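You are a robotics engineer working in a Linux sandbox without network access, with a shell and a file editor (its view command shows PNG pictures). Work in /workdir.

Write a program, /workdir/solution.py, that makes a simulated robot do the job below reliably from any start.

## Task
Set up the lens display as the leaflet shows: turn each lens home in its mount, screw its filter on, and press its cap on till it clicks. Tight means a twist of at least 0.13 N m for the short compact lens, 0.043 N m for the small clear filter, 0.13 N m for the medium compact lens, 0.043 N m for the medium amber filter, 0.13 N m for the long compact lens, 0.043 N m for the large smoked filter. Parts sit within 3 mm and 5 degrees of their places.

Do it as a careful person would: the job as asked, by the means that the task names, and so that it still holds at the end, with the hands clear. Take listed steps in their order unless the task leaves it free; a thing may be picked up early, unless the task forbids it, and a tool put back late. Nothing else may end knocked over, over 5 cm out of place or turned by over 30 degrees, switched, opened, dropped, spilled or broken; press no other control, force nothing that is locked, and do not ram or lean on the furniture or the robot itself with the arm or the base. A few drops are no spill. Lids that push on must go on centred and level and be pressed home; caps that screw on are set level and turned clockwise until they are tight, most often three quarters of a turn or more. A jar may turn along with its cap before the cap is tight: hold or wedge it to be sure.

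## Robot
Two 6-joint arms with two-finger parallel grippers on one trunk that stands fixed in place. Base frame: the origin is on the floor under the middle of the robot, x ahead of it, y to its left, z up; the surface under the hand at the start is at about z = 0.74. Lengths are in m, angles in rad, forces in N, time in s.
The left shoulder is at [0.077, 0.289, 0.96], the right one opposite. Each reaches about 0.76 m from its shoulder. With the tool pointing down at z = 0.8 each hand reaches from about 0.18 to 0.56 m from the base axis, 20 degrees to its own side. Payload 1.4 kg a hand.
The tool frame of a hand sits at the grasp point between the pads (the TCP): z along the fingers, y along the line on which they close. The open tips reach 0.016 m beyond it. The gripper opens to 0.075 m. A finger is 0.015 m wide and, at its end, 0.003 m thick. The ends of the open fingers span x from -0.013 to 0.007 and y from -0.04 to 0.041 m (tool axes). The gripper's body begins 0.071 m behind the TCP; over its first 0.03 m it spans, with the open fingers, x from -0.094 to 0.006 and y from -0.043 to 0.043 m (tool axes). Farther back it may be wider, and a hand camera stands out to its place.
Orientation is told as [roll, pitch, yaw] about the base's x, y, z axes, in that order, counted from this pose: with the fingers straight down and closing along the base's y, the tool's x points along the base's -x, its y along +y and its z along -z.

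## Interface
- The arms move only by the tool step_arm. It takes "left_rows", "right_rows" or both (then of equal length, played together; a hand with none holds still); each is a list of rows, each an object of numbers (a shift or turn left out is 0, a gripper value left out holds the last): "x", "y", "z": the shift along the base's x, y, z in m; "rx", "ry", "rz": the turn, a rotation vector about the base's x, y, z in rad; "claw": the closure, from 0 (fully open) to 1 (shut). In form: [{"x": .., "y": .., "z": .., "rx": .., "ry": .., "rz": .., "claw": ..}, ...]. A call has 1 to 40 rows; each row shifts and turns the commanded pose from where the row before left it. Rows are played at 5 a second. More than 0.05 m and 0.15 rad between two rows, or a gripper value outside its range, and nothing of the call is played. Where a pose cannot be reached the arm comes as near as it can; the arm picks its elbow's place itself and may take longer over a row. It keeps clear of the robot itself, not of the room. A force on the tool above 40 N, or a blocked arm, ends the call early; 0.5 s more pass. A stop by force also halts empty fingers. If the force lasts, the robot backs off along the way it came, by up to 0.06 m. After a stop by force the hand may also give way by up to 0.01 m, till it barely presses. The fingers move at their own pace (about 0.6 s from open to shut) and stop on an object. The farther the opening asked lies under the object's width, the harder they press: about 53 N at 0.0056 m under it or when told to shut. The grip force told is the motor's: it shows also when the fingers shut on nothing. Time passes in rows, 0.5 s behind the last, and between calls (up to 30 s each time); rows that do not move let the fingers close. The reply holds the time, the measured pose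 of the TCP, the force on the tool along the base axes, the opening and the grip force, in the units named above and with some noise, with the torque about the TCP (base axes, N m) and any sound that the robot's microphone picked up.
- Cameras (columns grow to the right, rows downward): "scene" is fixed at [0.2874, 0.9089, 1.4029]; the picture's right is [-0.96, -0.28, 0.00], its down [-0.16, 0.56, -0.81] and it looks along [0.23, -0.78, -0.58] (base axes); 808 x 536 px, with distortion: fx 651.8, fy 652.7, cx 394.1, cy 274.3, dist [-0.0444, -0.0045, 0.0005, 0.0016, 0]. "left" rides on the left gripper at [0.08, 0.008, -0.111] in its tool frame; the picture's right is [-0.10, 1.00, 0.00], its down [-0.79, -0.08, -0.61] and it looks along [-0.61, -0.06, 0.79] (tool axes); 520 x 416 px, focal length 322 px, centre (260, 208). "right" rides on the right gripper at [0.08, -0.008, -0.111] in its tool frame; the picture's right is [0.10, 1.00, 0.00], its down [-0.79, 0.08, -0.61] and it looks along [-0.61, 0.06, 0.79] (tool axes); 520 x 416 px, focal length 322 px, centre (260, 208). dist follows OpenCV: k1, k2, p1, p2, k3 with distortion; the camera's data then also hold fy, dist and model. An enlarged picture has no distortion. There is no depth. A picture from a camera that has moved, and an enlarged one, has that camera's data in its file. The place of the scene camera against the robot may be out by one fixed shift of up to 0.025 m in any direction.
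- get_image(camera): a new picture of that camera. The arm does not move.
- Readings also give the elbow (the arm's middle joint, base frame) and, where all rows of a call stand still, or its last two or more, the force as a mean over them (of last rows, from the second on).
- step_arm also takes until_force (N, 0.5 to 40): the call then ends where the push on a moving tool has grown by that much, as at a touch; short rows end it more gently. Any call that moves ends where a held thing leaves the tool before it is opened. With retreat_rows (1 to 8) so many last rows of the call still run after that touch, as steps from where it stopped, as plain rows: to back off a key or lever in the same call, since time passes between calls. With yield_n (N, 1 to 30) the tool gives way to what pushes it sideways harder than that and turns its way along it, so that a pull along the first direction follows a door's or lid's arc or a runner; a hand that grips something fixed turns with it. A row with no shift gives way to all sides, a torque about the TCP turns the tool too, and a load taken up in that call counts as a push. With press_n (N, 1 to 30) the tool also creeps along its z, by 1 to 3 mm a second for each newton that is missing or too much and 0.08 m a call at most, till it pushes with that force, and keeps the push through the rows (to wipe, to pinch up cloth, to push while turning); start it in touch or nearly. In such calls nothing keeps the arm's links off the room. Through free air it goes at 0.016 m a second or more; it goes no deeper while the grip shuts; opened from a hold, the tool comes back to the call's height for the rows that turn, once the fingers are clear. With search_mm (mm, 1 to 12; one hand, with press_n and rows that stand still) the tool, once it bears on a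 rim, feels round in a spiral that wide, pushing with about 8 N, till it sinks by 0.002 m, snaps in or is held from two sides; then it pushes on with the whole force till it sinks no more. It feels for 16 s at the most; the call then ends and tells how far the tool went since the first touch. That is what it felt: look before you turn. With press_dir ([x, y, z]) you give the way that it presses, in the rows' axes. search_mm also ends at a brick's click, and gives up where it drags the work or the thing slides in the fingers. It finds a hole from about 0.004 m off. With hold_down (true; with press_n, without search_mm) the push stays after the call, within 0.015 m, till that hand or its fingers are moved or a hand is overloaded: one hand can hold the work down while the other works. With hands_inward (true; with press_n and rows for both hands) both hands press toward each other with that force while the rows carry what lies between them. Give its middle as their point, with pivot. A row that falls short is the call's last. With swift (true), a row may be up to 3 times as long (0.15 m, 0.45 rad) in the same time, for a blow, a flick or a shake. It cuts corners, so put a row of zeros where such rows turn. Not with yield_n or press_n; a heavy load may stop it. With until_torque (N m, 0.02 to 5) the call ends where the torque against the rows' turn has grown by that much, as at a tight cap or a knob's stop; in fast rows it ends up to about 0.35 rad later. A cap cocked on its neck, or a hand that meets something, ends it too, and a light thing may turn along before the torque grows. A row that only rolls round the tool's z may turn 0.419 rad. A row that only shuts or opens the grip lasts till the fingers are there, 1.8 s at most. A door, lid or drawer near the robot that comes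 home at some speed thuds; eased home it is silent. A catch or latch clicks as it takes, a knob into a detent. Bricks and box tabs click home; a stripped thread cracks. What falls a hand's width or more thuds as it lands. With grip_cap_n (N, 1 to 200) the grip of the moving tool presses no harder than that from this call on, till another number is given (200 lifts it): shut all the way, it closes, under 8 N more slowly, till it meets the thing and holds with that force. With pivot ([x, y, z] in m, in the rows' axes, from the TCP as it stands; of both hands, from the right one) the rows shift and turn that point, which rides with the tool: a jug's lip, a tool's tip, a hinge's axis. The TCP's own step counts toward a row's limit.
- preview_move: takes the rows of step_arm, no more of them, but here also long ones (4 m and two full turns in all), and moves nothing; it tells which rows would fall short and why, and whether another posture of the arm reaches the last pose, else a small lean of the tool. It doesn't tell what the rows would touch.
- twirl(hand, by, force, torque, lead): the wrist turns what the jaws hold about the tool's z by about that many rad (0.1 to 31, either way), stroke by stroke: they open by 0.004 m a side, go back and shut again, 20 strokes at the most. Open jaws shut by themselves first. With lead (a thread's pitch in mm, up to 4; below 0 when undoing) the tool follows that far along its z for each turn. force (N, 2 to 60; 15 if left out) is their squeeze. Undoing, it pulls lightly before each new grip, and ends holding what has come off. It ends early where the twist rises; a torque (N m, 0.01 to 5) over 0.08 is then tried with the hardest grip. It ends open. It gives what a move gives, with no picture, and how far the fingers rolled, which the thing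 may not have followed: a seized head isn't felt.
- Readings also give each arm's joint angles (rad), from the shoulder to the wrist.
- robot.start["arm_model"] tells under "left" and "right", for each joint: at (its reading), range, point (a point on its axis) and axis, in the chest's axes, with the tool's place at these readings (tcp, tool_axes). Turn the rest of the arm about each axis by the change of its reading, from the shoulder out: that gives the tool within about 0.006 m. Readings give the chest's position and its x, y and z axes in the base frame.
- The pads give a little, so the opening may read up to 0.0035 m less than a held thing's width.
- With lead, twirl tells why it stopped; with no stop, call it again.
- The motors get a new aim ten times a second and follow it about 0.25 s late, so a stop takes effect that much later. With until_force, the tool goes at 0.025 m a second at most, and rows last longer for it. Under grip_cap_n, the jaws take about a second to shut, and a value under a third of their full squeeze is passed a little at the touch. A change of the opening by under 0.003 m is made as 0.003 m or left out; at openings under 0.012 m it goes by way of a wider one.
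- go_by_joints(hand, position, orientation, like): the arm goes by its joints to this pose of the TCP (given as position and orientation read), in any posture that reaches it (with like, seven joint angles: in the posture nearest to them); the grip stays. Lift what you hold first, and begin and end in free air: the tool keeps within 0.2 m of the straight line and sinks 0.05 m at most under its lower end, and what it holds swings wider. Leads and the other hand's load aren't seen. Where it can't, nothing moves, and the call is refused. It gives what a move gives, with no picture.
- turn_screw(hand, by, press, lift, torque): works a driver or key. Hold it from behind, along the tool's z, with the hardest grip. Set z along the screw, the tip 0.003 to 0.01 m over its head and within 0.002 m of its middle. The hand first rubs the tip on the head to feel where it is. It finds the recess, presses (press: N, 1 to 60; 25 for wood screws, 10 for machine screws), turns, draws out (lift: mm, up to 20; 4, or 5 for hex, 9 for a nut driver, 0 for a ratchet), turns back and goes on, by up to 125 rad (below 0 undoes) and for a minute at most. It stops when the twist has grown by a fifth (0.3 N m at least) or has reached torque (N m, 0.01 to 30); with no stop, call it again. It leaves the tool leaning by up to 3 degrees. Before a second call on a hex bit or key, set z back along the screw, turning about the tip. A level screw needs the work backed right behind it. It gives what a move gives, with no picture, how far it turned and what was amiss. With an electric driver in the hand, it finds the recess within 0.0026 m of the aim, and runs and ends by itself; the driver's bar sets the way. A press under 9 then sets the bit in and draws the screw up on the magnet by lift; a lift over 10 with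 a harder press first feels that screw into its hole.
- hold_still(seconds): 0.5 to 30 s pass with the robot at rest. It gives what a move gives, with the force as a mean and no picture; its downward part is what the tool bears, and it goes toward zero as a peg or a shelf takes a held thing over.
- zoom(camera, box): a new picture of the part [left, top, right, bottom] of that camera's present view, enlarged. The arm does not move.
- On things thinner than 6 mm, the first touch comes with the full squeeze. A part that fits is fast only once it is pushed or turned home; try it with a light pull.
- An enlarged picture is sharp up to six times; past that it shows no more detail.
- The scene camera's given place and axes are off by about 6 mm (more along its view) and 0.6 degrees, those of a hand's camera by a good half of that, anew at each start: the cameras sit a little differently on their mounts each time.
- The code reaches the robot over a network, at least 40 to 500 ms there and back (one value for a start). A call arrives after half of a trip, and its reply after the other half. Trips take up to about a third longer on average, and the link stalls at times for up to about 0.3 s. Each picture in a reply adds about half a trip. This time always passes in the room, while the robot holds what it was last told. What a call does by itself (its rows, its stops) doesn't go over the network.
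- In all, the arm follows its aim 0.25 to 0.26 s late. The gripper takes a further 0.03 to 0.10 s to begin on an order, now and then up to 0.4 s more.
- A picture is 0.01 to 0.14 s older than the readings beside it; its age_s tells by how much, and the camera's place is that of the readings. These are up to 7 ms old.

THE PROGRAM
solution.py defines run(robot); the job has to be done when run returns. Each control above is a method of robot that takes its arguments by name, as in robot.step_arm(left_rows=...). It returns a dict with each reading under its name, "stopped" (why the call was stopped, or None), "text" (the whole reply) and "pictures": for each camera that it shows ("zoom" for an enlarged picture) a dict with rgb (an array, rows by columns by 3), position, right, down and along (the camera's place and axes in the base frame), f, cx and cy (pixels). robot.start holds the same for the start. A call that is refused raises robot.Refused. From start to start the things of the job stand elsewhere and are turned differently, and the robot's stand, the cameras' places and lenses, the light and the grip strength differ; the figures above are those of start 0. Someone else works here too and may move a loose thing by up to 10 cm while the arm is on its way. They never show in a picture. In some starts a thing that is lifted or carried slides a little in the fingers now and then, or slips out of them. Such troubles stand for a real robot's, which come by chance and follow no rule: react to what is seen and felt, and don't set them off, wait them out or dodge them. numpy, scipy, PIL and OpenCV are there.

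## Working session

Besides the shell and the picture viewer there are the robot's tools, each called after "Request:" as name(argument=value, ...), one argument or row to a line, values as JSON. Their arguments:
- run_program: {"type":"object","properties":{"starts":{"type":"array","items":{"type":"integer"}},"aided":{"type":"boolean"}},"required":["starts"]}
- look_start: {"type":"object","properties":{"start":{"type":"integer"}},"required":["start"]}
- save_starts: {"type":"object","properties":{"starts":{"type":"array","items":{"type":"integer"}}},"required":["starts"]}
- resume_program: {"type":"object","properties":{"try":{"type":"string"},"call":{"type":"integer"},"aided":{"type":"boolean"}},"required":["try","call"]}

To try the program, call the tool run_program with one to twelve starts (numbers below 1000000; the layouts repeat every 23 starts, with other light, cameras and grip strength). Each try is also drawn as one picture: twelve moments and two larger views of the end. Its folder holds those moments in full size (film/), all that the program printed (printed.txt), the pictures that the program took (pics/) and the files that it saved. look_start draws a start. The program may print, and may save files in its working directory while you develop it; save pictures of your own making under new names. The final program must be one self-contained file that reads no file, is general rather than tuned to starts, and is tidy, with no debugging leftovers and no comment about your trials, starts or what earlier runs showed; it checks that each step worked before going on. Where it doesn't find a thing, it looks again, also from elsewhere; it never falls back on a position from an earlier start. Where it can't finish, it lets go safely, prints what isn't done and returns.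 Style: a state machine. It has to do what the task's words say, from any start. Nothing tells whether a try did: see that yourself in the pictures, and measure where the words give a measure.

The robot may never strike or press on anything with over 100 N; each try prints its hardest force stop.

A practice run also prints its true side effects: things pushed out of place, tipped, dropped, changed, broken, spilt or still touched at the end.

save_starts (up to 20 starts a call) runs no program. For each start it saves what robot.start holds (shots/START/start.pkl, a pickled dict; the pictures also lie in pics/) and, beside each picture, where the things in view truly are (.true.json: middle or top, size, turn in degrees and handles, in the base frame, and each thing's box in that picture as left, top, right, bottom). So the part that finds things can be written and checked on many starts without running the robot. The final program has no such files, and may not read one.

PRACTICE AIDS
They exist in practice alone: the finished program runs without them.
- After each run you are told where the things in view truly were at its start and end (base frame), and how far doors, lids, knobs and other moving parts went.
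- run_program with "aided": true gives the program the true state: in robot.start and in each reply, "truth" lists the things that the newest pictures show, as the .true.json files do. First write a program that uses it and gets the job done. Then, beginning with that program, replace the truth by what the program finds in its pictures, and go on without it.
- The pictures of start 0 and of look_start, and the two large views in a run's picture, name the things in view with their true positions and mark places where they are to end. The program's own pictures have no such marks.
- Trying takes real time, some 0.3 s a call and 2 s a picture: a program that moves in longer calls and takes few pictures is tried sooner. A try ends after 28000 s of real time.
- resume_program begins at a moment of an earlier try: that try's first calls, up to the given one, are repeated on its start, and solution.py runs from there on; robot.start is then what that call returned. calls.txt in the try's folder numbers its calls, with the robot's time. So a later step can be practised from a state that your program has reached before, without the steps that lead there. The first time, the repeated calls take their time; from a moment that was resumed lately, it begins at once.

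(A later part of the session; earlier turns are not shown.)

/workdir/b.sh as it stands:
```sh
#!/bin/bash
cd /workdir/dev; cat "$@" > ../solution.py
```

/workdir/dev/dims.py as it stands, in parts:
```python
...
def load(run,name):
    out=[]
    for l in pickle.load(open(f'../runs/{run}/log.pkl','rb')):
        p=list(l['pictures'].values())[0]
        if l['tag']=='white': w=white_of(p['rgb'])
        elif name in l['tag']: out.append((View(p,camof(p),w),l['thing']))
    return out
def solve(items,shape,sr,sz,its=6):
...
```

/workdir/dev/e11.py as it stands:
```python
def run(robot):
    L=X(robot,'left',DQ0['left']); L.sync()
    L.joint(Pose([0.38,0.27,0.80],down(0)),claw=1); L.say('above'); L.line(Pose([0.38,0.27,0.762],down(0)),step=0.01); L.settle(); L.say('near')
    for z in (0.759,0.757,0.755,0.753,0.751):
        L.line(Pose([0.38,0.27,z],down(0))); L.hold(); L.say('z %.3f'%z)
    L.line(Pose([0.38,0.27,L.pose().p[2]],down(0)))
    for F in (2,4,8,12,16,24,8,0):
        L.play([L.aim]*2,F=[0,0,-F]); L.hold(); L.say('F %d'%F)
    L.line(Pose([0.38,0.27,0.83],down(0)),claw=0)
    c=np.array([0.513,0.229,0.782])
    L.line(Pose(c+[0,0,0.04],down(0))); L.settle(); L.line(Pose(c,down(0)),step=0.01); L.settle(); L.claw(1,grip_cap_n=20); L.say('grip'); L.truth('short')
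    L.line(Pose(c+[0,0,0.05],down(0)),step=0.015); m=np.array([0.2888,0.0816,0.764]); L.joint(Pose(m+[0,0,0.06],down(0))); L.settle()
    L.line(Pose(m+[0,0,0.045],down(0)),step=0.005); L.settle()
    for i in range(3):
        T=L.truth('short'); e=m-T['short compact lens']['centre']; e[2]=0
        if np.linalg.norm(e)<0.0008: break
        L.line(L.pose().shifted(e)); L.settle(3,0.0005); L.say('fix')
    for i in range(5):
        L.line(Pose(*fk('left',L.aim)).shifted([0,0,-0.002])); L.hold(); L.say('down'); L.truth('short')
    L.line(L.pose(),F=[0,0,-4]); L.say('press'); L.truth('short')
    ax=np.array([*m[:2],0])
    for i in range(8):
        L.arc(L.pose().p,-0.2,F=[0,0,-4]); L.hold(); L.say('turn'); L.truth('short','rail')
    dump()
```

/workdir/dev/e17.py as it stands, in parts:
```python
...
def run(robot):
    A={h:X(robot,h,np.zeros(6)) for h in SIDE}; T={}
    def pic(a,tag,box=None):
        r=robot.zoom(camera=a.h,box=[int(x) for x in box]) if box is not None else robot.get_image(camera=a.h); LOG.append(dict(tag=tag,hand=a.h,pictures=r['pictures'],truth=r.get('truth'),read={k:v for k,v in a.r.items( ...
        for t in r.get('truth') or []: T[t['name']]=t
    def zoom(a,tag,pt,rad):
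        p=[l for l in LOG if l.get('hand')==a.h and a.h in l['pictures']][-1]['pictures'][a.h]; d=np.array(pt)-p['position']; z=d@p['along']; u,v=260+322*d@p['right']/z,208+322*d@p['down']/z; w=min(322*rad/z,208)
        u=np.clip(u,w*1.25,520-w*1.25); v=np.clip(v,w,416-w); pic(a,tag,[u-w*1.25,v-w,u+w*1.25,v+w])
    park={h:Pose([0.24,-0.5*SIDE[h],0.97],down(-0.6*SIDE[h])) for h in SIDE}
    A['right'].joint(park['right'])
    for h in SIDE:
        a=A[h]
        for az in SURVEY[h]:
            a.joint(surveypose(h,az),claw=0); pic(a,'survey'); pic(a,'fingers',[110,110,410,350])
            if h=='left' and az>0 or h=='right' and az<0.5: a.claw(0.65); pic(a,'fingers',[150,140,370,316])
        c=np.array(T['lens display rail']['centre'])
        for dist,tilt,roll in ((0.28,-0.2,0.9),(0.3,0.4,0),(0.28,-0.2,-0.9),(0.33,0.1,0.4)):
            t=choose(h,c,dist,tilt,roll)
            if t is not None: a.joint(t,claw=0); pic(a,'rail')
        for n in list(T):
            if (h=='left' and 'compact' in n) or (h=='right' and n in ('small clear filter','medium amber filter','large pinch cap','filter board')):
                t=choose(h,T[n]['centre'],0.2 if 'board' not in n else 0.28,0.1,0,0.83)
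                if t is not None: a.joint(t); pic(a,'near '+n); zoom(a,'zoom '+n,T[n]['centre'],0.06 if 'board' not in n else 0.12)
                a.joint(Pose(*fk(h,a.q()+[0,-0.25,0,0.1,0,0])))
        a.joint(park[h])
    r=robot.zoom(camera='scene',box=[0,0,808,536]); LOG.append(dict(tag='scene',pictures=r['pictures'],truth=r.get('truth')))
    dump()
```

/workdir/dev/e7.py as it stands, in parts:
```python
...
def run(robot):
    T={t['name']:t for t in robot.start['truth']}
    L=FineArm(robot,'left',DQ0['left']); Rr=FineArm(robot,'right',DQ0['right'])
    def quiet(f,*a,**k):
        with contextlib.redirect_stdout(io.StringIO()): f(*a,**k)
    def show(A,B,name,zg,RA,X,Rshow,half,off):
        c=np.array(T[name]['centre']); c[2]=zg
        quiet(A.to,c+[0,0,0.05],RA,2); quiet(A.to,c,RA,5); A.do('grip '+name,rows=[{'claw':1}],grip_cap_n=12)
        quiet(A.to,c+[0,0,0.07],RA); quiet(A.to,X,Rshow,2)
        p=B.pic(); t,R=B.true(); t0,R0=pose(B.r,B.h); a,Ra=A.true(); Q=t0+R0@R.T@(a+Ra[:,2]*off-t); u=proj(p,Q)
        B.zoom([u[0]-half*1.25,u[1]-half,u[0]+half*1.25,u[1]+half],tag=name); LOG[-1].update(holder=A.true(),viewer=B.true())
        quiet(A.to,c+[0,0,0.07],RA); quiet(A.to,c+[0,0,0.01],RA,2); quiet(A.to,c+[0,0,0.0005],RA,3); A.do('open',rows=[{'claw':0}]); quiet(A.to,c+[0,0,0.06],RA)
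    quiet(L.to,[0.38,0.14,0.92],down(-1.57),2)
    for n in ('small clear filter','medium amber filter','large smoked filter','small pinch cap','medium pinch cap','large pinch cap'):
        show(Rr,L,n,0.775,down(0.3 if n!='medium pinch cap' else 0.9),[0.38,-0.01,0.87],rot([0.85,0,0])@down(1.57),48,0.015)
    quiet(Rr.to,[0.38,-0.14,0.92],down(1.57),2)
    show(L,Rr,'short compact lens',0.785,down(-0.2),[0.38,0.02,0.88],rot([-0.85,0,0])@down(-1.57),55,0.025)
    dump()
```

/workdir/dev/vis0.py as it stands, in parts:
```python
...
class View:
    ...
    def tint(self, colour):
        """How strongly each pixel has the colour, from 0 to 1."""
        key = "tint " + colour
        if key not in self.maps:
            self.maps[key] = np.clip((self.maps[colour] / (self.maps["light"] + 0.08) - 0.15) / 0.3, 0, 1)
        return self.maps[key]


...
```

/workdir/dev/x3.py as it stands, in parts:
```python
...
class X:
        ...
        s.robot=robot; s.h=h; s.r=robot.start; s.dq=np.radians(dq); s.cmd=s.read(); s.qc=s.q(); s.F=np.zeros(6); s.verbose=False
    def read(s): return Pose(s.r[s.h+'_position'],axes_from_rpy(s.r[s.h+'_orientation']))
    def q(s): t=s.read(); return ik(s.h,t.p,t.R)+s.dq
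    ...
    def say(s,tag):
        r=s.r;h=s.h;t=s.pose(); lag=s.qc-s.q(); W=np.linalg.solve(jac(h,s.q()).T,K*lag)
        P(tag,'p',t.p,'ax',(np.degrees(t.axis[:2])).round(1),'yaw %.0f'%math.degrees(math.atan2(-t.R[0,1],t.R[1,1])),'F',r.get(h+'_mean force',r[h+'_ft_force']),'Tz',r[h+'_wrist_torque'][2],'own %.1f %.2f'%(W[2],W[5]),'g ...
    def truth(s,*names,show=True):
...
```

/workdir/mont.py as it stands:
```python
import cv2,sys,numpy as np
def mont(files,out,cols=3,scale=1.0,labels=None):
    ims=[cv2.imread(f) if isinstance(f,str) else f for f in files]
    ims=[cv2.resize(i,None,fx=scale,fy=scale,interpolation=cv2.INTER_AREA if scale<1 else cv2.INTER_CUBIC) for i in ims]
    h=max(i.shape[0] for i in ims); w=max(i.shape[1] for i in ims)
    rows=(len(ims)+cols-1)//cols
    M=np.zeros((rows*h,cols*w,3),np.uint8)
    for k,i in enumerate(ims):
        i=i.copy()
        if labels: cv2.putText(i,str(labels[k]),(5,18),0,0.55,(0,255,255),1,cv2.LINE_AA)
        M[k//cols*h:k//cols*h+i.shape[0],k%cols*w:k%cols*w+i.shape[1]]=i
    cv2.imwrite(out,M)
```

View /workdir/v/a.png

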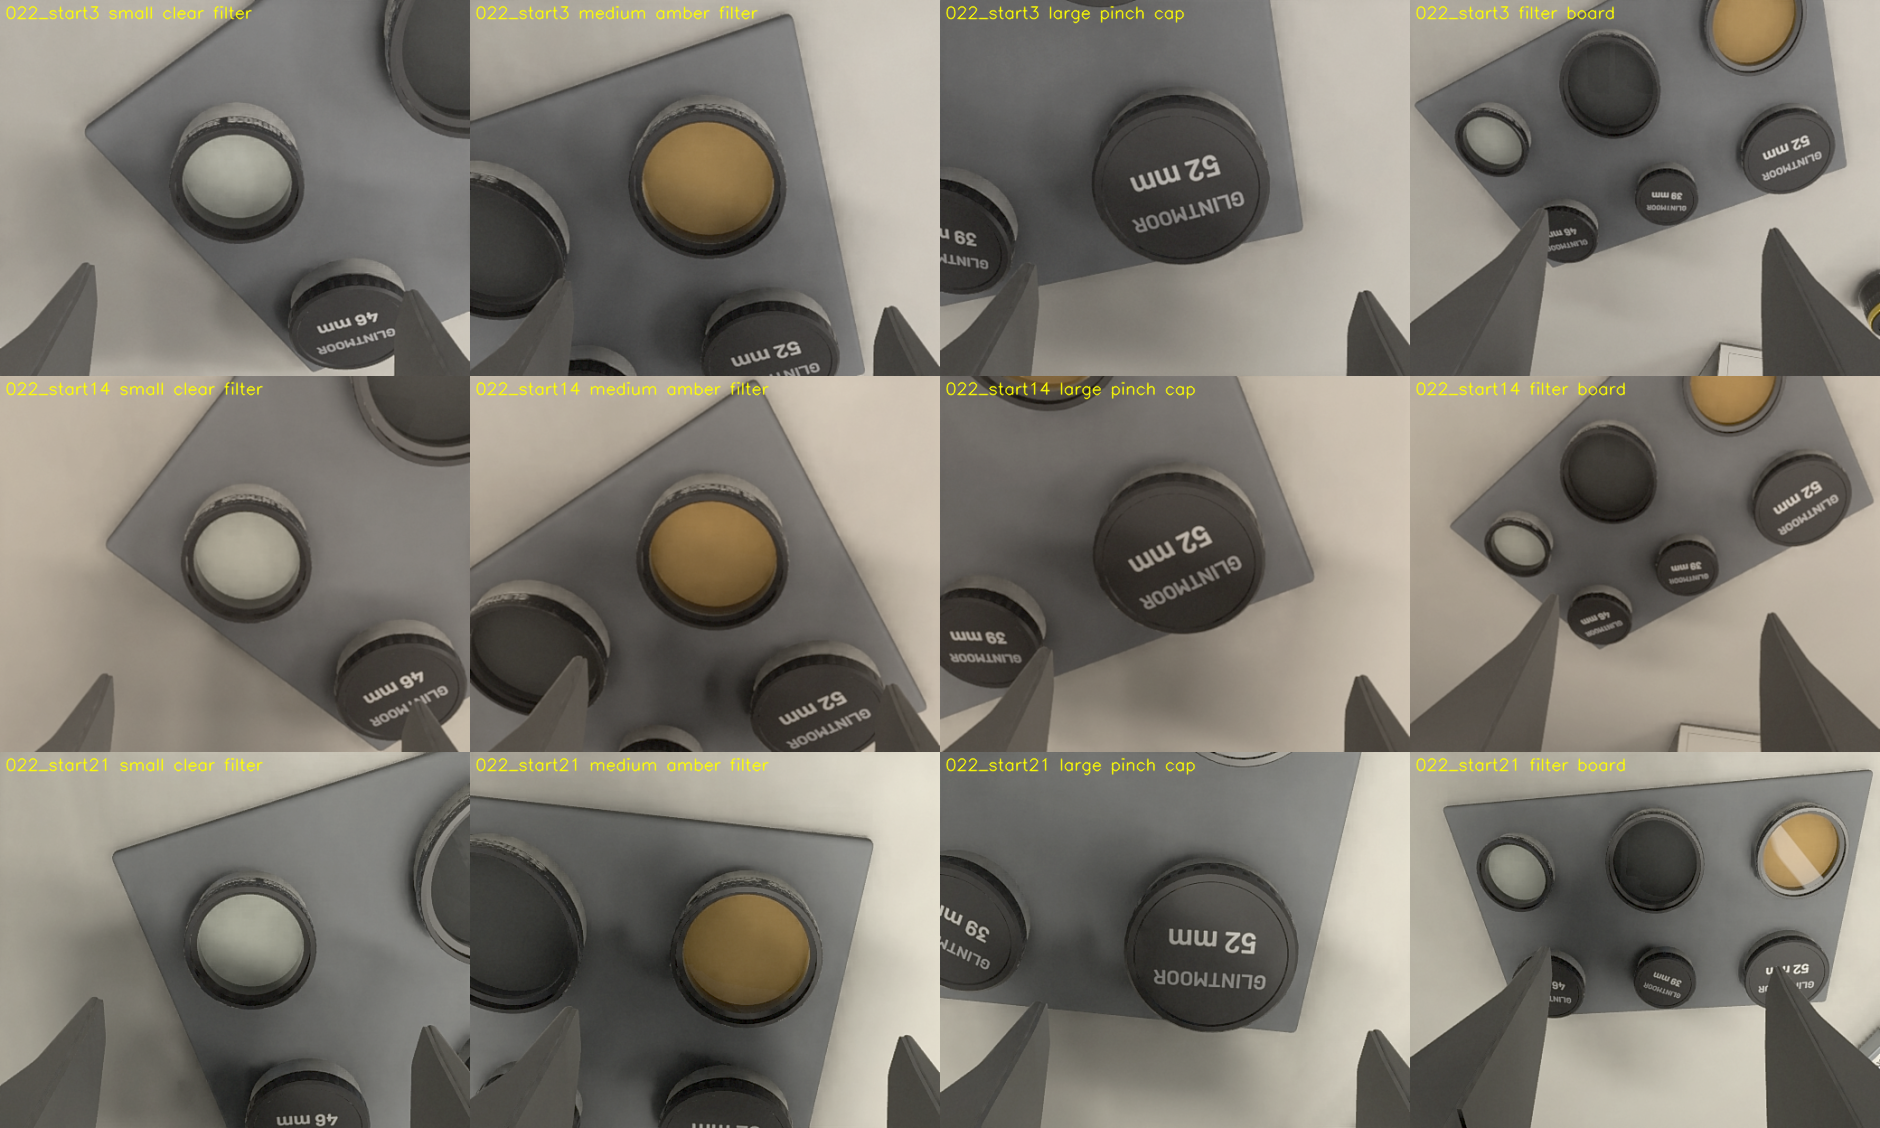

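```bash
mkdir -p /workdir/src; cd /workdir/src; cat > p1_geometry.py <<'E'
"""Sets up the lens display: lenses into their mounts, filters screwed on, caps pressed on.

Every part is found with the hand cameras by laying a model of its edges over the pictures. The arms are soft
and their readings a little off, so each grasp and each insertion is corrected by a look from close by.
"""
import itertools
import math
from functools import cached_property

import cv2
import numpy as np
from scipy.optimize import least_squares
from scipy.spatial.transform import Rotation

# ---------------------------------------------------------------------------------------------------------------
# Geometry
# ---------------------------------------------------------------------------------------------------------------

TABLE = 0.74
X, Y, UP = np.eye(3)
DEG = math.pi / 180


def length(v):
    return np.linalg.norm(v, axis=-1)


def unit(v):
    v = np.asarray(v, float)
    return v / np.maximum(length(v), 1e-12)[..., None]


def rot(v):
    """Rotation matrices from rotation vectors."""
    v = np.array(v, float)
    return Rotation.from_rotvec(v.reshape(-1, 3)).as_matrix().reshape(v.shape + (3,))


def turn(axis, angles):
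    return rot(np.multiply.outer(angles, axis))


def rotvec(R):
    return Rotation.from_matrix(R.reshape(-1, 3, 3)).as_rotvec().reshape(R.shape[:-1])


def angle_between(a, b):
    return np.arctan2(length(np.cross(a, b)), (a * b).sum(-1))


def swing(a, b):
    """The rotation vector of the shortest turn from direction a to direction b."""
    normal = np.cross(a, b)
    return (unit(normal) if length(normal) > 1e-9 else X) * angle_between(a, b)


def spokes(count):
    angles = np.arange(count) * 2 * math.pi / count
    return np.stack([np.cos(angles), np.sin(angles), 0 * angles], 1)


def grid(*axes):
    """All combinations of the given values, one flat array for each axis."""
    return [a.ravel() for a in np.meshgrid(*axes, indexing="ij")]


class Pose:
    """A place and a set of axes, or arrays of them."""

    def __init__(self, p=(0, 0, 0), R=np.eye(3)):
        self.p, self.R = np.array(p, float), np.array(R, float)

    def __matmul__(self, other):
        if isinstance(other, Pose):
            return Pose(self.p + (self.R @ other.p[..., None])[..., 0], self.R @ other.R)
        other = np.asarray(other, float)
        if other.ndim == 1:
            return self.p + self.R @ other
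        return self.p[..., None, :] + other @ self.R.swapaxes(-1, -2)

    def __getitem__(self, index):
        return Pose(self.p[index], self.R[index])

    @property
    def axis(self):
        return self.R[..., 2]

    def inverse(self):
        back = self.R.swapaxes(-1, -2)
        return Pose(-(back @ self.p[..., None])[..., 0], back)

    def shifted(self, shift):
        p = self.p + shift
        return Pose(p, np.broadcast_to(self.R, p.shape + (3,)))

    def turned(self, vector, about=None):
        about = self.p if about is None else about
        return (Pose(about, rot(vector)) @ self.shifted(-about))

    def gap_to(self, other):
        """The shift and the rotation vector that lead from this pose to the other."""
        return np.concatenate([other.p - self.p, rotvec(other.R @ self.R.swapaxes(-1, -2))], -1)

    def moved(self, step):
        return Pose(self.p + step[..., :3], rot(step[..., 3:]) @ self.R)


def pointing(p, axis):
    return Pose(p, rot(swing(UP, axis)))


# ---------------------------------------------------------------------------------------------------------------
# Arm kinematics
# ---------------------------------------------------------------------------------------------------------------

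SIDE = {"left": -1.0, "right": 1.0}
SHOULDER = {hand: np.array([0.06, -0.3 * side, 0.96]) for hand, side in SIDE.items()}
FINGERS_DOWN = np.diag([-1.0, 1.0, -1.0])
HIP, UPPER_ARM, FOREARM, WRIST, ELBOW_ZERO = 0.02, 0.264, 0.25224, 0.0739, 0.2402
WRIST_TO_TCP = np.array([0.044, 0, 0.1664])
JOINT_LOW = np.array([-2.583, -1.535, ELBOW_ZERO, -1.535, 0.035, -2.059])
JOINT_HIGH = np.array([3.019, 2.059, 3.054, 1.535, 3.106, 2.059])


def tool_axes(heading, lean):
    """Axes of a tool whose fingers lean from straight down towards the heading."""
    return turn(UP, heading) @ turn(Y, -np.asarray(lean)) @ FINGERS_DOWN


def forward(hand, q):
    side = SIDE[hand]
    heading, upper, fore, wrist = side * q[..., 0], q[..., 1], q[..., 1:3].sum(-1) - ELBOW_ZERO, q[..., 1:4].sum(-1)
    out = HIP + UPPER_ARM * np.sin(upper) + FOREARM * np.sin(fore) + WRIST * np.sin(wrist)
    rise = UPPER_ARM * np.cos(upper) + FOREARM * np.cos(fore) + WRIST * np.cos(wrist)
    R = (turn(UP, heading) @ turn(Y, wrist - math.pi) @ turn(X, side * (math.pi / 2 - q[..., 4]))
         @ FINGERS_DOWN @ turn(UP, side * q[..., 5]))
    centre = np.stack([out * np.cos(heading), out * np.sin(heading), rise], -1)
    return Pose(SHOULDER[hand] + centre + R @ WRIST_TO_TCP, R)


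def inverse(hand, pose):
    """Joint angles for the poses. Out of reach, the elbow's angle comes out beyond its straight position."""
    side = SIDE[hand]
    centre = pose.p - pose.R @ WRIST_TO_TCP - SHOULDER[hand]
    heading = np.arctan2(centre[..., 1], centre[..., 0])
    local = turn(UP, -heading) @ pose.R
    sway = np.arcsin(np.clip(local[..., 1, 2], -1, 1))
    wrist = np.arctan2(local[..., 0, 2], local[..., 2, 2]) % (2 * math.pi)
    roll = (turn(Y, wrist - math.pi) @ turn(X, sway) @ FINGERS_DOWN).swapaxes(-1, -2) @ local
    out, rise = length(centre[..., :2]) - HIP - WRIST * np.sin(wrist), centre[..., 2] - WRIST * np.cos(wrist)
    cosine = (out ** 2 + rise ** 2 - UPPER_ARM ** 2 - FOREARM ** 2) / (2 * UPPER_ARM * FOREARM)
    bend = np.arccos(np.clip(cosine, -1, 1))
    upper = np.arctan2(out, rise) - np.arctan2(FOREARM * np.sin(bend), UPPER_ARM + FOREARM * np.cos(bend))
    elbow = bend + ELBOW_ZERO - np.maximum(cosine - 1, 0)
    return np.stack([side * heading, upper, elbow, wrist - upper - elbow, math.pi / 2 - side * sway,
                     side * np.arctan2(roll[..., 1, 0], roll[..., 0, 0])], -1)


def jacobian(hand, q):
    q = np.asarray(q)[..., None, :]
    return forward(hand, q).gap_to(forward(hand, q + 1e-5 * np.eye(6))).swapaxes(-1, -2) / 1e-5
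E
cat > p2_vision.py <<'E'


# ---------------------------------------------------------------------------------------------------------------
# Pictures and edge models
# ---------------------------------------------------------------------------------------------------------------

SPOKES = spokes(72)


def camera_of(picture):
    u, _, v = np.linalg.svd(np.stack([picture["right"], picture["down"], picture["along"]], 1))
    return Pose(picture["position"], u @ v)


def white_of(rgb):
    """The colour of the bare table top, which fills the brighter part of a picture."""
    pixels = rgb[::4, ::4].reshape(-1, 3).astype(float)
    total = pixels.sum(1)
    low, high = np.percentile(total, [65, 92])
    return np.median(pixels[(total >= low) & (total <= high)], 0)


class View:
    """A picture with its camera. `screens` are convex point sets that hide what lies behind them."""

    def __init__(self, picture, camera, white, screens=()):
        self.rgb, self.camera, self.white, self.screens = picture["rgb"], camera, white, screens
        self.f, self.centre = float(picture["f"]), np.array([picture["cx"], picture["cy"]], float)
        self.size = np.array(self.rgb.shape[1::-1])

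    @cached_property
    def maps(self):
        r, g, b = cv2.split(cv2.GaussianBlur(self.rgb.astype(np.float32), (0, 0), 0.7) / np.float32(self.white))
        return {"light": (r + g + b) / 3,
                "yellow": np.minimum(r, g) - b - 0.5 * np.abs(r - g),
                "green": 1.5 * (g - np.maximum(r, b)),
                "blue": b - 0.5 * (r + g),
                "amber": 2 * np.minimum(r - g, g - b)}

    @cached_property
    def blind(self):
        mask = np.zeros(self.rgb.shape[:2], np.float32)
        for points in self.screens:
            cv2.fillConvexPoly(mask, cv2.convexHull(np.int32(self.project(points))), 1)
        return mask

    def tint(self, colour):
        """How strongly each pixel has the colour, from 0 to 1."""
        return np.clip((self.maps[colour] / (self.maps["light"] + 0.08) - 0.2) / 0.3, 0, 1) * (1 - self.blind)

    def project(self, points):
        d = (points - self.camera.p) @ self.camera.R
        return self.centre + self.f * d[..., :2] / np.maximum(d[..., 2:], 1e-3)

    def scale(self, point):
        """Pixels to the metre at this point."""
        return self.f / length(point - self.camera.p)

    def at_height(self, uv, z):
        d = np.append((uv - self.centre) / self.f, 1) @ self.camera.R.T
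        return self.camera.p + d * (z - self.camera.p[2]) / min(d[2], -1e-3)

    @staticmethod
    def sample(image, uv):
        flat = np.float32(uv - 0.5).reshape(-1, 2)
        rows = np.concatenate([flat, np.zeros((1024 - len(flat) % 1024, 2), np.float32)]).reshape(-1, 1024, 2)
        values = cv2.remap(image, rows, None, cv2.INTER_LINEAR, borderMode=cv2.BORDER_REPLICATE)
        return values.ravel()[:len(flat)].reshape(uv.shape[:-1])

    def shows(self, uv):
        return ((uv > 2) & (uv < self.size - 2)).all(-1) & (self.sample(self.blind, uv) < 0.5)


def meets(eye, points, pose, cylinders, beyond=False):
    """Which sight lines from the eye to the points, or beyond, pass through (radius, low, high) cylinders."""
    o, d = pose.inverse() @ eye, (points - eye) @ pose.R
    level = np.maximum(d[:, 0] ** 2 + d[:, 1] ** 2, 1e-12)
    nearest = -(d[:, :2] @ o[:2]) / level
    miss = o[:2] @ o[:2] - nearest ** 2 * level
    climb = np.where(np.abs(d[:, 2]) < 1e-9, 1e-9, d[:, 2])
    hit = np.zeros(len(points), bool)
    for radius, low, high in cylinders:
        half = np.sqrt(np.maximum(radius ** 2 - miss, 0) / level)
        first, second = (low - o[2]) / climb, (high - o[2]) / climb
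        enter = np.maximum(nearest - half, np.minimum(first, second))
        leave = np.minimum(nearest + half, np.maximum(first, second))
        hit |= (enter < leave) & (leave > 0) & (beyond | (enter < 0.995))
    return hit


class Edges:
    """Edge points of a model with their tangents; `rise` points to the side where the named map is higher."""

    def __init__(self, points, tangents, rise, channel, silhouette=False):
        self.points, self.tangents, self.rise = np.broadcast_arrays(points, tangents, rise)
        self.channel, self.silhouette = channel, silhouette

    def where(self, keep):
        return Edges(self.points[keep], self.tangents[keep], self.rise[keep], self.channel, self.silhouette)

    def seen_in(self, view, pose, others):
        """The points that neither the hand nor other things cover, with their pixels and the normals there."""
        points = pose @ self.points
        uv = view.project(points)
        keep = view.shows(uv)
        for other in others:
            wider = [(r + 0.0008, low - 0.0008, high + 0.0008) for r, low, high in other.cylinders]
            keep &= ~meets(view.camera.p, points, other.pose, wider, beyond=self.silhouette)
        along = unit(view.project(points + 1e-4 * self.tangents @ pose.R.T) - uv)
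        normal = along[:, ::-1] * [-1, 1]
        normal *= np.where(((view.project(points + 1e-4 * self.rise @ pose.R.T) - uv) * normal).sum(1) < 0, -1, 1)[:, None]
        return self.points[keep], uv[keep], normal[keep]


def circle(radius, z, rise, channel, centre=np.zeros(3)):
    return Edges(centre + SPOKES * radius + UP * z, np.cross(UP, SPOKES), rise, channel)


def facing(eye, radius, z, centre=np.zeros(3)):
    """For each spoke, the cosine between it and the way to the eye."""
    return (unit(eye - centre - SPOKES * radius - UP * z) * SPOKES).sum(1)


def silhouette(cylinders, eye):
    """The outline of a dark stack of cylinders."""
    points, tangents, outward = [], [], []
    for radius, low, high in cylinders:
        for z, up in ((low, -1.0), (high, 1.0)):
            keep = (facing(eye, radius, z) > 0) != (up * (eye[2] - z) > 0)
            points.append(SPOKES[keep] * radius + UP * z)
            tangents.append(np.cross(UP, SPOKES[keep]))
            outward.append(SPOKES[keep] + UP * up)
        if length(eye[:2]) > radius * 1.05:
            heights = np.arange(low + 0.001, high, 0.002)[:, None]
            for sign in (-1, 1):
                out = turn(UP, sign * math.acos(radius / length(eye[:2]))) @ unit(eye * [1, 1, 0])
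                points.append(out * radius + heights * UP)
                tangents.append(0 * heights + UP)
                outward.append(0 * heights + out)
    points, tangents, outward = map(np.concatenate, (points, tangents, outward))
    side = unit(np.cross(tangents, points - eye))
    side *= np.sign((side * outward).sum(1))[:, None]
    free = ~meets(eye, points + side * 0.0002, Pose(), cylinders, beyond=True)
    return Edges(points, tangents, side, "light", silhouette=True).where(free)


def seek_edges(view, channel, uv, normal, span, scale):
    """Looks for a rising edge within `span` pixels of each point; gives where it is and how clear it is."""
    step = max(0.5, span / 20)
    t = np.arange(-math.ceil(span / step) - 3, math.ceil(span / step) + 4) * step
    beside = np.array([[-1], [0], [1]]) * np.clip(scale * 0.0004, 0.7, 2.0) * (normal[:, ::-1] * [1, -1])[:, None]
    lines = uv[:, None] + t[:, None] * normal[:, None]
    value = view.sample(view.maps[channel], lines[:, :, None] + beside[:, None]).mean(2)
    slope = value[:, 4:] - value[:, :-4]
    contrast = slope / (view.sample(view.maps["light"], lines)[:, 2:-2] + 0.06)
    peak = (slope[:, 1:-1] >= slope[:, :-2]) & (slope[:, 1:-1] > slope[:, 2:]) & (contrast[:, 1:-1] > 0.07)
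    strength = np.minimum(contrast, 0.5) * np.sqrt(np.clip(slope, 0, 0.25))
    score = peak * strength[:, 1:-1] * np.exp(-(t[3:-3] / span) ** 2)
    i, k = np.arange(len(uv)), score.argmax(1) + 1
    before, top, after = slope[i, k - 1], slope[i, k], slope[i, k + 1]
    offset = t[k + 2] + step * np.clip(0.5 * (before - after) / np.minimum(before - 2 * top + after, -1e-6), -1, 1)
    return uv + offset[:, None] * normal, (score.max(1) > 0) * np.clip(contrast[i, k] / 0.25, 0, 1)


class Fit:
    """A fitted pose; per map, how many edge points were looked for and how many were found in their places."""

    def __init__(self, pose, sought=None, found=None, information=None):
        self.pose, self.sought, self.found, self.information = pose, sought or {}, found or {}, information

    def count(self, channel=None):
        return self.found.get(channel, 0) if channel else sum(self.found.values())

    def share(self, channel=None):
        return self.count(channel) / max(self.sought.get(channel, 0) if channel else sum(self.sought.values()), 1)


def fit_pose(views, shape, pose, reaches, spread, others=(), prior=None):
    """Moves the shape till its edges lie on those of the views; `spread` is how far it may stray from the prior."""
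    prior = pose if prior is None else prior
    stiffness = np.diag(1 / np.square(spread)) if np.ndim(spread) == 1 else np.linalg.inv(spread)
    fit = Fit(pose)
    for reach in reaches:
        hits = []
        for view in views:
            scale = view.scale(pose.p)
            for edges in shape.edges(pose.inverse() @ view.camera.p):
                points, uv, normal = edges.seen_in(view, pose, others)
                if len(points):
                    uv, weight = seek_edges(view, edges.channel, uv, normal, max(reach * scale, 1.5), scale)
                    hits.append((view, edges.channel, points, uv, normal, weight, scale))
        for _ in range(4):
            fit, pull = Fit(pose, information=np.zeros((6, 6))), np.zeros(6)
            for view, channel, points, uv, normal, weight, scale in hits:
                points = pose @ points
                d = (points - view.camera.p) @ view.camera.R
                error = ((uv - view.project(points)) * normal).sum(1)
                push = np.column_stack([normal, -(normal * d[:, :2]).sum(1) / d[:, 2]]) * view.f / d[:, 2:]
                push = push @ view.camera.R.T
                J = np.column_stack([push, np.cross(points - pose.p, push)])
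                w = weight / (1 + (error / max(0.3 * reach * scale, 0.5)) ** 2) ** 2 / (0.64 + (0.0003 * scale) ** 2)
                fit.information += (J * w[:, None]).T @ J
                pull += J.T @ (w * error)
                good = (weight > 0) & (np.abs(error) < max(0.0004 * scale, 0.8))
                fit.sought[channel] = fit.sought.get(channel, 0) + len(good)
                fit.found[channel] = fit.found.get(channel, 0) + int(good.sum())
            fit.pose = pose = pose.moved(np.linalg.solve(fit.information + stiffness, pull + stiffness @ pose.gap_to(prior)))
    return fit


def slide(view, shape, pose, reach, others=()):
    """Shifts the shape across the picture by up to `reach` metres; gives the best match and its pose."""
    scale = view.scale(pose.p)
    step = max(1.0, scale * max(0.0008, reach / 16))
    offsets = np.arange(-round(reach * scale / step), round(reach * scale / step) + 1) * step
    shifts = np.stack(grid(offsets, offsets), 1)
    score, count = np.zeros(len(shifts)), 0
    for edges in shape.edges(pose.inverse() @ view.camera.p):
        _, uv, normal = edges.where(slice(None, None, 2)).seen_in(view, pose, others)
        high, low = (shifts[:, None] + uv + sign * step * normal for sign in (1, -1))
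        rise = view.sample(view.maps[edges.channel], high) - view.sample(view.maps[edges.channel], low)
        level = view.sample(view.maps["light"], high) + 0.08
        score += (np.clip(rise / level, -0.15, 0.4) * (view.sample(view.blind, high) < 0.5)).sum(1)
        count += len(uv)
    best = score.argmax()
    depth = (pose.p - view.camera.p) @ view.camera.axis
    return score[best] / max(count, 20), pose.shifted(view.camera.R[:, :2] @ shifts[best] * depth / view.f)
E
cat > p3_things.py <<'E'


# ---------------------------------------------------------------------------------------------------------------
# The things of the job
# ---------------------------------------------------------------------------------------------------------------

def cylinder_distance(points, radius, low, high):
    out = length(points[..., :2]) - radius
    over = np.abs(points[..., 2] - (low + high) / 2) - (high - low) / 2
    return np.hypot(np.maximum(out, 0), np.maximum(over, 0)) + np.minimum(np.maximum(out, over), 0)


class Part:
    """A round part. Its origin is the middle of its front face and its z points out of that face."""

    def __init__(self, name, radius, height, cylinders):
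        self.name, self.radius, self.height, self.cylinders = name, radius, height, cylinders
        self.pose = None
        self.base = None
        self.seated = self.done = False

    @property
    def middle(self):
        return self.pose @ (UP * -self.height / 2)

    def distance(self, points):
        return cylinder_distance((points - self.pose.p) @ self.pose.R, self.radius, -self.height, 0)

    def hull(self):
        """Points on the rims of the part, in its own frame."""
        return np.concatenate([spokes(10) * r + UP * z for r, low, high in self.cylinders[-2:] for z in (low, high)])

    def resting_height(self, axis):
        """Height of the origin when the part stands on the table with its axis this way."""
        return TABLE + max(r * length(axis[:2]) - z * axis[2] for r, low, high in self.cylinders for z in (low, high))


class Lens(Part):
    BAND = (-0.007, -0.00175)

    def __init__(self, name, radius, height, colour):
        knurl, rear = -(height - 0.006) / 2, 0.0078 - height
        self.barrel = [(radius - 0.0011, self.BAND[1], 0), (radius - 0.0002, *self.BAND),
                       (radius, knurl, self.BAND[0]), (radius - 0.0007, rear, knurl)]
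        super().__init__(name, radius, height, self.barrel + [(0.017, -height, rear)])
        self.colour = colour

    def edges(self, eye):
        radius = self.radius - 0.0002
        band = [circle(radius, z, UP * up, self.colour).where(facing(eye, radius, z) > 0.12)
                for z, up in zip(self.BAND, (1, -1))]
        outline = silhouette(self.cylinders, eye)
        return band + [outline.where(length(outline.points[:, :2]) > 0.02)]

    def seat(self):
        """Where the lens belongs, on its rail."""
        return self.base.mount(self.colour).shifted(UP * self.height)

    def matches(self, fit):
        return fit.share() > 0.45 and fit.count() > 45 and fit.count(self.colour) > 12


class Disc(Part):
    """A filter or a cap: a thin ring to grip, with a thread or a plug under it."""

    def __init__(self, name, radius, ring, plug):
        super().__init__(name, radius, ring + plug, [(radius, -ring, 0), (radius - 0.003, -ring - plug, -ring)])
        self.ring = ring

    def edges(self, eye):
        return [silhouette(self.cylinders[:1], eye)]

    def seat(self):
        return self.base.pose @ Pose(UP * self.ring)

    def matches(self, fit):
        return fit.share() > 0.45 and fit.count() > 22


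class Filter(Disc):
    def __init__(self, name, radius, glass):
        super().__init__(name, radius, 0.007, 0.0025)
        self.glass = glass
        self.bore, self.depth = radius - 0.0035, 0.003

    def edges(self, eye):
        if self.glass == "smoked" or eye[2] < 0:
            return super().edges(eye)
        channel = "amber" if self.glass == "amber" else "light"
        rim, pane = circle(self.bore, 0, -SPOKES, channel), circle(self.bore, -self.depth, -SPOKES, channel)
        through = rim.points + (rim.points - eye) * self.depth / eye[2]
        back = pane.points + (eye - pane.points) * self.depth / (eye[2] + self.depth)
        return super().edges(eye) + [rim.where(length(through[:, :2]) < self.bore - 0.0003),
                                     pane.where(length(back[:, :2]) < self.bore - 0.0003)]


class Cap(Disc):
    def __init__(self, name, radius):
        super().__init__(name, radius, 0.006, 0.003)


class Rail:
    """Three mounts in a row. The origin is on the table under the middle one and x runs along the row."""
    name = "lens display rail"
    SPACING, DECK, RING, COLLAR, COLLAR_TOP, BORE = 0.0929, 0.018, 0.0291, 0.0241, 0.024, 0.0182
    HALF_SIZE = np.array([0.145, 0.056, 0.024])
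    cylinders = ()

    def __init__(self):
        self.pose, self.colours = None, ()

    def centre(self, colour):
        return X * self.SPACING * (self.colours.index(colour) - 1)

    def mount(self, colour):
        return Pose(self.pose @ (self.centre(colour) + UP * self.DECK))

    def edges(self, eye):
        edges = []
        for colour in self.colours:
            centre = self.centre(colour)
            ring = circle(self.RING, self.DECK, -SPOKES, colour, centre)
            open_view = ~meets(eye, ring.points, Pose(centre), [(self.COLLAR + 0.0015, self.DECK, self.COLLAR_TOP)])
            near = facing(eye, self.COLLAR, self.COLLAR_TOP, centre) > 0
            edges += [ring.where(open_view),
                      circle(self.COLLAR, self.COLLAR_TOP, SPOKES, colour, centre).where(open_view),
                      circle(self.BORE, self.COLLAR_TOP, SPOKES, "light", centre).where(near)]
        return edges

    def distance(self, points):
        beyond = np.abs((points - self.pose.p) @ self.pose.R) - self.HALF_SIZE
        return length(np.maximum(beyond, 0)) + np.minimum(beyond.max(-1), 0)

    def matches(self, fit):
        return fit.share() > 0.45 and sum(fit.count(colour) > 20 for colour in self.colours) >= 2


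def make_things():
    """The rail, and the parts in the leaflet's order."""
    rail = Rail()
    lenses = [Lens("short lens", 0.025, 0.040, "yellow"), Lens("medium lens", 0.027, 0.054, "green"),
              Lens("long lens", 0.029, 0.078, "blue")]
    filters = [Filter("clear filter", 0.0208, "clear"), Filter("amber filter", 0.0243, "amber"),
               Filter("smoked filter", 0.0273, "smoked")]
    caps = [Cap("small cap", 0.0208), Cap("medium cap", 0.0243), Cap("large cap", 0.0273)]
    for lens, glass, cap in zip(lenses, filters, caps):
        lens.base, glass.base, cap.base = rail, lens, glass
    return rail, lenses + filters + caps


class Fingers:
    """The gripper in its tool frame at a given opening."""
    TIP = 0.016
    FRONT = np.array([[0.0065, 0.0032, 0.014], [0.0065, 0.0043, 0.008], [0.0065, 0.0057, 0], [0.0065, 0.0073, -0.008],
                      [0.0065, 0.0093, -0.016], [0.0065, 0.0154, -0.03], [0.0065, 0.0227, -0.045],
                      [0.0065, 0.034, -0.066]])
    BACK = np.array([[-0.0065, 0, 0.0135], [-0.0188, 0.0001, 0], [-0.0325, 0.0011, -0.015], [-0.0459, 0.002, -0.03],
                     [-0.078, 0.003, -0.066]])
    END = np.array([[-0.004, 0.0003, TIP], [0.004, 0.0003, TIP], [0.0065, 0.001, TIP], [0.0065, 0.002, TIP]])

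    def __init__(self, gap):
        self.gap = gap

    def placed(self, points, side):
        return (points + Y * self.gap / 2) * [1, side, 1]

    def edges(self, eye):
        edges = []
        for side in (-1, 1):
            for corners, count, rise in ((self.FRONT[:6], 40, Y * side), (self.BACK[:4], 30, -Y * side),
                                         (self.END[:2], 8, -Y * side), (self.END[2:], 6, UP)):
                along = np.concatenate([[0], np.cumsum(length(np.diff(corners, axis=0)))])
                points = np.stack([np.interp(np.linspace(0, along[-1], count), along, c) for c in corners.T], 1)
                points = self.placed(points, side)
                edges.append(Edges(points, unit(np.gradient(points, axis=0)), rise, "light"))
        return edges

    def screens(self, margin):
        """Convex point sets that cover the gripper as its camera sees it."""
        tip = np.concatenate([self.END, self.FRONT[:5], self.BACK[:3], self.FRONT[4:5] * [1, 0, 1]])
        root = np.concatenate([self.FRONT[4:], self.BACK[2:], self.FRONT[4:] * [1, 0, 1]])
        body = np.stack(grid([-0.094, 0.008], [-0.06, 0.06], [-0.085, -0.062]), 1)
        pad = np.concatenate([np.eye(3), -np.eye(3)])[:, None] * margin
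        return [(points + pad).reshape(-1, 3)
                for points in [body] + [self.placed(piece, side) for piece in (tip, root) for side in (-1, 1)]]

    def points(self):
        """Points on the fingers' edges."""
        corners = np.concatenate([self.END[[0, 3]], self.FRONT[[2, 4, 5, 6, 7]], self.BACK[1:]])
        return np.concatenate([self.placed(corners, side) for side in (-1, 1)])
E
cat > dv.py <<'E'
import sys,pickle,glob,json,time
sys.path.append('/workdir'); sys.path.append('/workdir/dev')
from mont import mont
for f in sorted(glob.glob('/workdir/src/p[0-9]_*.py')): exec(compile(open(f).read(),f,'exec'))
np.set_printoptions(precision=4,suppress=True,linewidth=200)
NAMES={'short lens':'short compact lens','medium lens':'medium compact lens','long lens':'long compact lens','clear filter':'small clear filter','amber filter':'medium amber filter','smoked filter':'large smoked filter','small cap':'small pinch cap','medium cap':'medium pinch cap','large cap':'large pinch cap','lens display rail':'lens display rail'}
def readpose(r,h):
    o=r[h+'_orientation']; return Pose(r[h+'_position'],turn(UP,o[2])@turn(Y,o[1])@turn(X,o[0])@FINGERS_DOWN)
def loadrun(run):
    L=pickle.load(open(f'/workdir/runs/{run}/log.pkl','rb')); T={}; W={}
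    for l in L:
        for t in l.get('truth') or []: T.setdefault(t['name'],t)
        k,p=list(l['pictures'].items())[0]; h=l.get('hand'); l['pic']=p
        if k!='zoom' or not h: W.setdefault(h,white_of(p['rgb']))
        if h and 'read' in l:
            l['tool']=readpose(l['read'],h); l['gap']=l['read'][h+'_finger_gap']; l['view']=View(p,camera_of(p),W[h],[l['tool']@s for s in Fingers(l['gap']).screens(0.004)])
        else: l['view']=View(p,camera_of(p),W.get(h,white_of(p['rgb'])))
    return L,T
def draw(view,items,z=1.0,gamma=0.6,others=(),blind=False):
    im=cv2.LUT(view.rgb[...,::-1].copy(),((np.arange(256)/255)**gamma*255).astype(np.uint8))
    if blind: im[...,1]=np.minimum(im[...,1]+view.blind*40,255)
    im=cv2.resize(im,None,fx=z,fy=z,interpolation=cv2.INTER_CUBIC)
    for shape,pose in items:
        for e in shape.edges(pose.inverse()@view.camera.p):
            if not len(e.points): continue
            for u in e.seen_in(view,pose,[o for o in others if o is not shape])[1]: cv2.circle(im,tuple(int(x) for x in (u*z-0.5)*16),12,(0,0,255) if e.channel=='light' else (255,0,255),-1,cv2.LINE_AA,4)
    return im
RUNS=[f'022_start{s}' for s in (1,2,3,6,9,12,14,21)]
E
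cat > t1.py <<'E'
from dv import *
# kinematics check + finger calibration
q=np.random.uniform([-1,-.3,.5,-1,.5,-2],[1,1.2,2,1.2,2.5,2],(1000,6)); q=q[(q[:,1:4].sum(1)<4)&(q[:,1:4].sum(1)>1.5)]
for h in SIDE: print(np.percentile(np.abs(inverse(h,forward(h,q))-q).max(1),[50,90]))
ims=[]
class Shift:
    def __init__(s,gap): s.f=Fingers(gap)
for run in RUNS:
    L,T=loadrun(run)
    for h in SIDE:
        ls=[l for l in L if l.get('hand')==h]; m=ls[0]['tool'].inverse()@ls[0]['view'].camera
        out=[]
        for l in ls:
            if l['tag']!='fingers': continue
            v=View(l['pic'],m,l['view'].white); F=Fingers(l['gap']); best=None
            for d in (-0.008,-0.004,0,0.004,0.008):
                s,p=slide(v,F,Pose(m.axis*d),0.008); f=fit_pose([v],F,p,(0.002,0.001,0.0006),(.005,.005,.005,.002,.002,.002),prior=Pose())
                if best is None or f.count()>best.count(): best=f
            out.append('%s %.2f'%((best.pose.p*1000).round(1),best.share()))
        print(run,h,*out)
        if run in RUNS[:3]:
            l=ls[0]; ims.append(draw(View(l['pic'],best.pose.inverse()@m,l['view'].white,Fingers(l['gap']).screens(0.001)),[],blind=True))
mont(ims,'../v/a.png',3)
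E
python t1.py
```

```text
[0. 0.]
[0. 0.]
022_start1 left [-5.1  0.1  0.4] 0.96 [-5.1  0.1  0.3] 0.98 [-5.3  0.   0.6] 0.99
022_start1 right [-0.3 -3.3  3.3] 0.96 [-0.8 -3.2  4.3] 0.83 [-0.4 -3.3  3.4] 0.99
022_start2 left [-4.6 -1.4  0.8] 0.86 [-4.6 -1.4  0.7] 0.94 [-5.3 -1.5  2.3] 0.88
022_start2 right [-5.8 -0.8 -0.8] 0.93 [-6.  -0.8 -0.6] 1.00 [-5.8 -0.8 -0.9] 0.93
022_start3 left [-1.4  1.6  0.3] 0.94 [-1.4  1.6  0.2] 0.95 [-2.4  1.7  2.8] 0.95
022_start3 right [ 1.7  0.7 -4. ] 0.97 [ 1.   0.7 -2.6] 0.88 [ 1.8  0.7 -4.3] 0.97
022_start6 left [-0.3 -3.7 -2.2] 0.97 [-0.4 -3.7 -2.5] 0.94 [-0.7 -3.7 -1.5] 0.93
022_start6 right [-1.  -0.8 -2.7] 0.99 [-1.  -0.7 -2.6] 0.84 [-1.  -0.8 -2.9] 0.97
022_start9 left [-8.6 -0.9  6.7] 0.94 [-8.5 -0.9  6.7] 0.98 [-9.1 -0.8  7.7] 0.93
022_start9 right [1.6 1.7 0.6] 0.85 [0.4 1.7 2.5] 0.78 [1.6 1.7 0.6] 0.87
022_start12 left [ 2.9 -0.4  1.7] 0.92 [ 2.9 -0.4  1.5] 0.99 [ 2.8 -0.3  1.9] 0.99
022_start12 right [-2.8  2.4  2.7] 0.96 [-3.3  2.4  3.9] 0.81 [-2.8  2.3  2.8] 0.86
022_start14 left [-5.6 -4.2  0.8] 0.93 [-5.5 -4.1  0.8] 0.98 [-5.6 -4.1  1.1] 0.91
022_start14 right [-3.8  1.3  1.5] 0.99 [-4.2  1.4  2.1] 0.78 [-3.7  1.3  1.3] 0.99
022_start21 left [-1.1 -3.4  1.8] 0.95 [-1.1 -3.4  1.7] 0.99 [-1.7 -3.5  3. ] 0.97
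022_start21 right [ 6.2 -0.3 -1.6] 0.94 [ 6.2 -0.4 -1.7] 0.99 [ 6.1 -0.3 -1.6] 0.91
```

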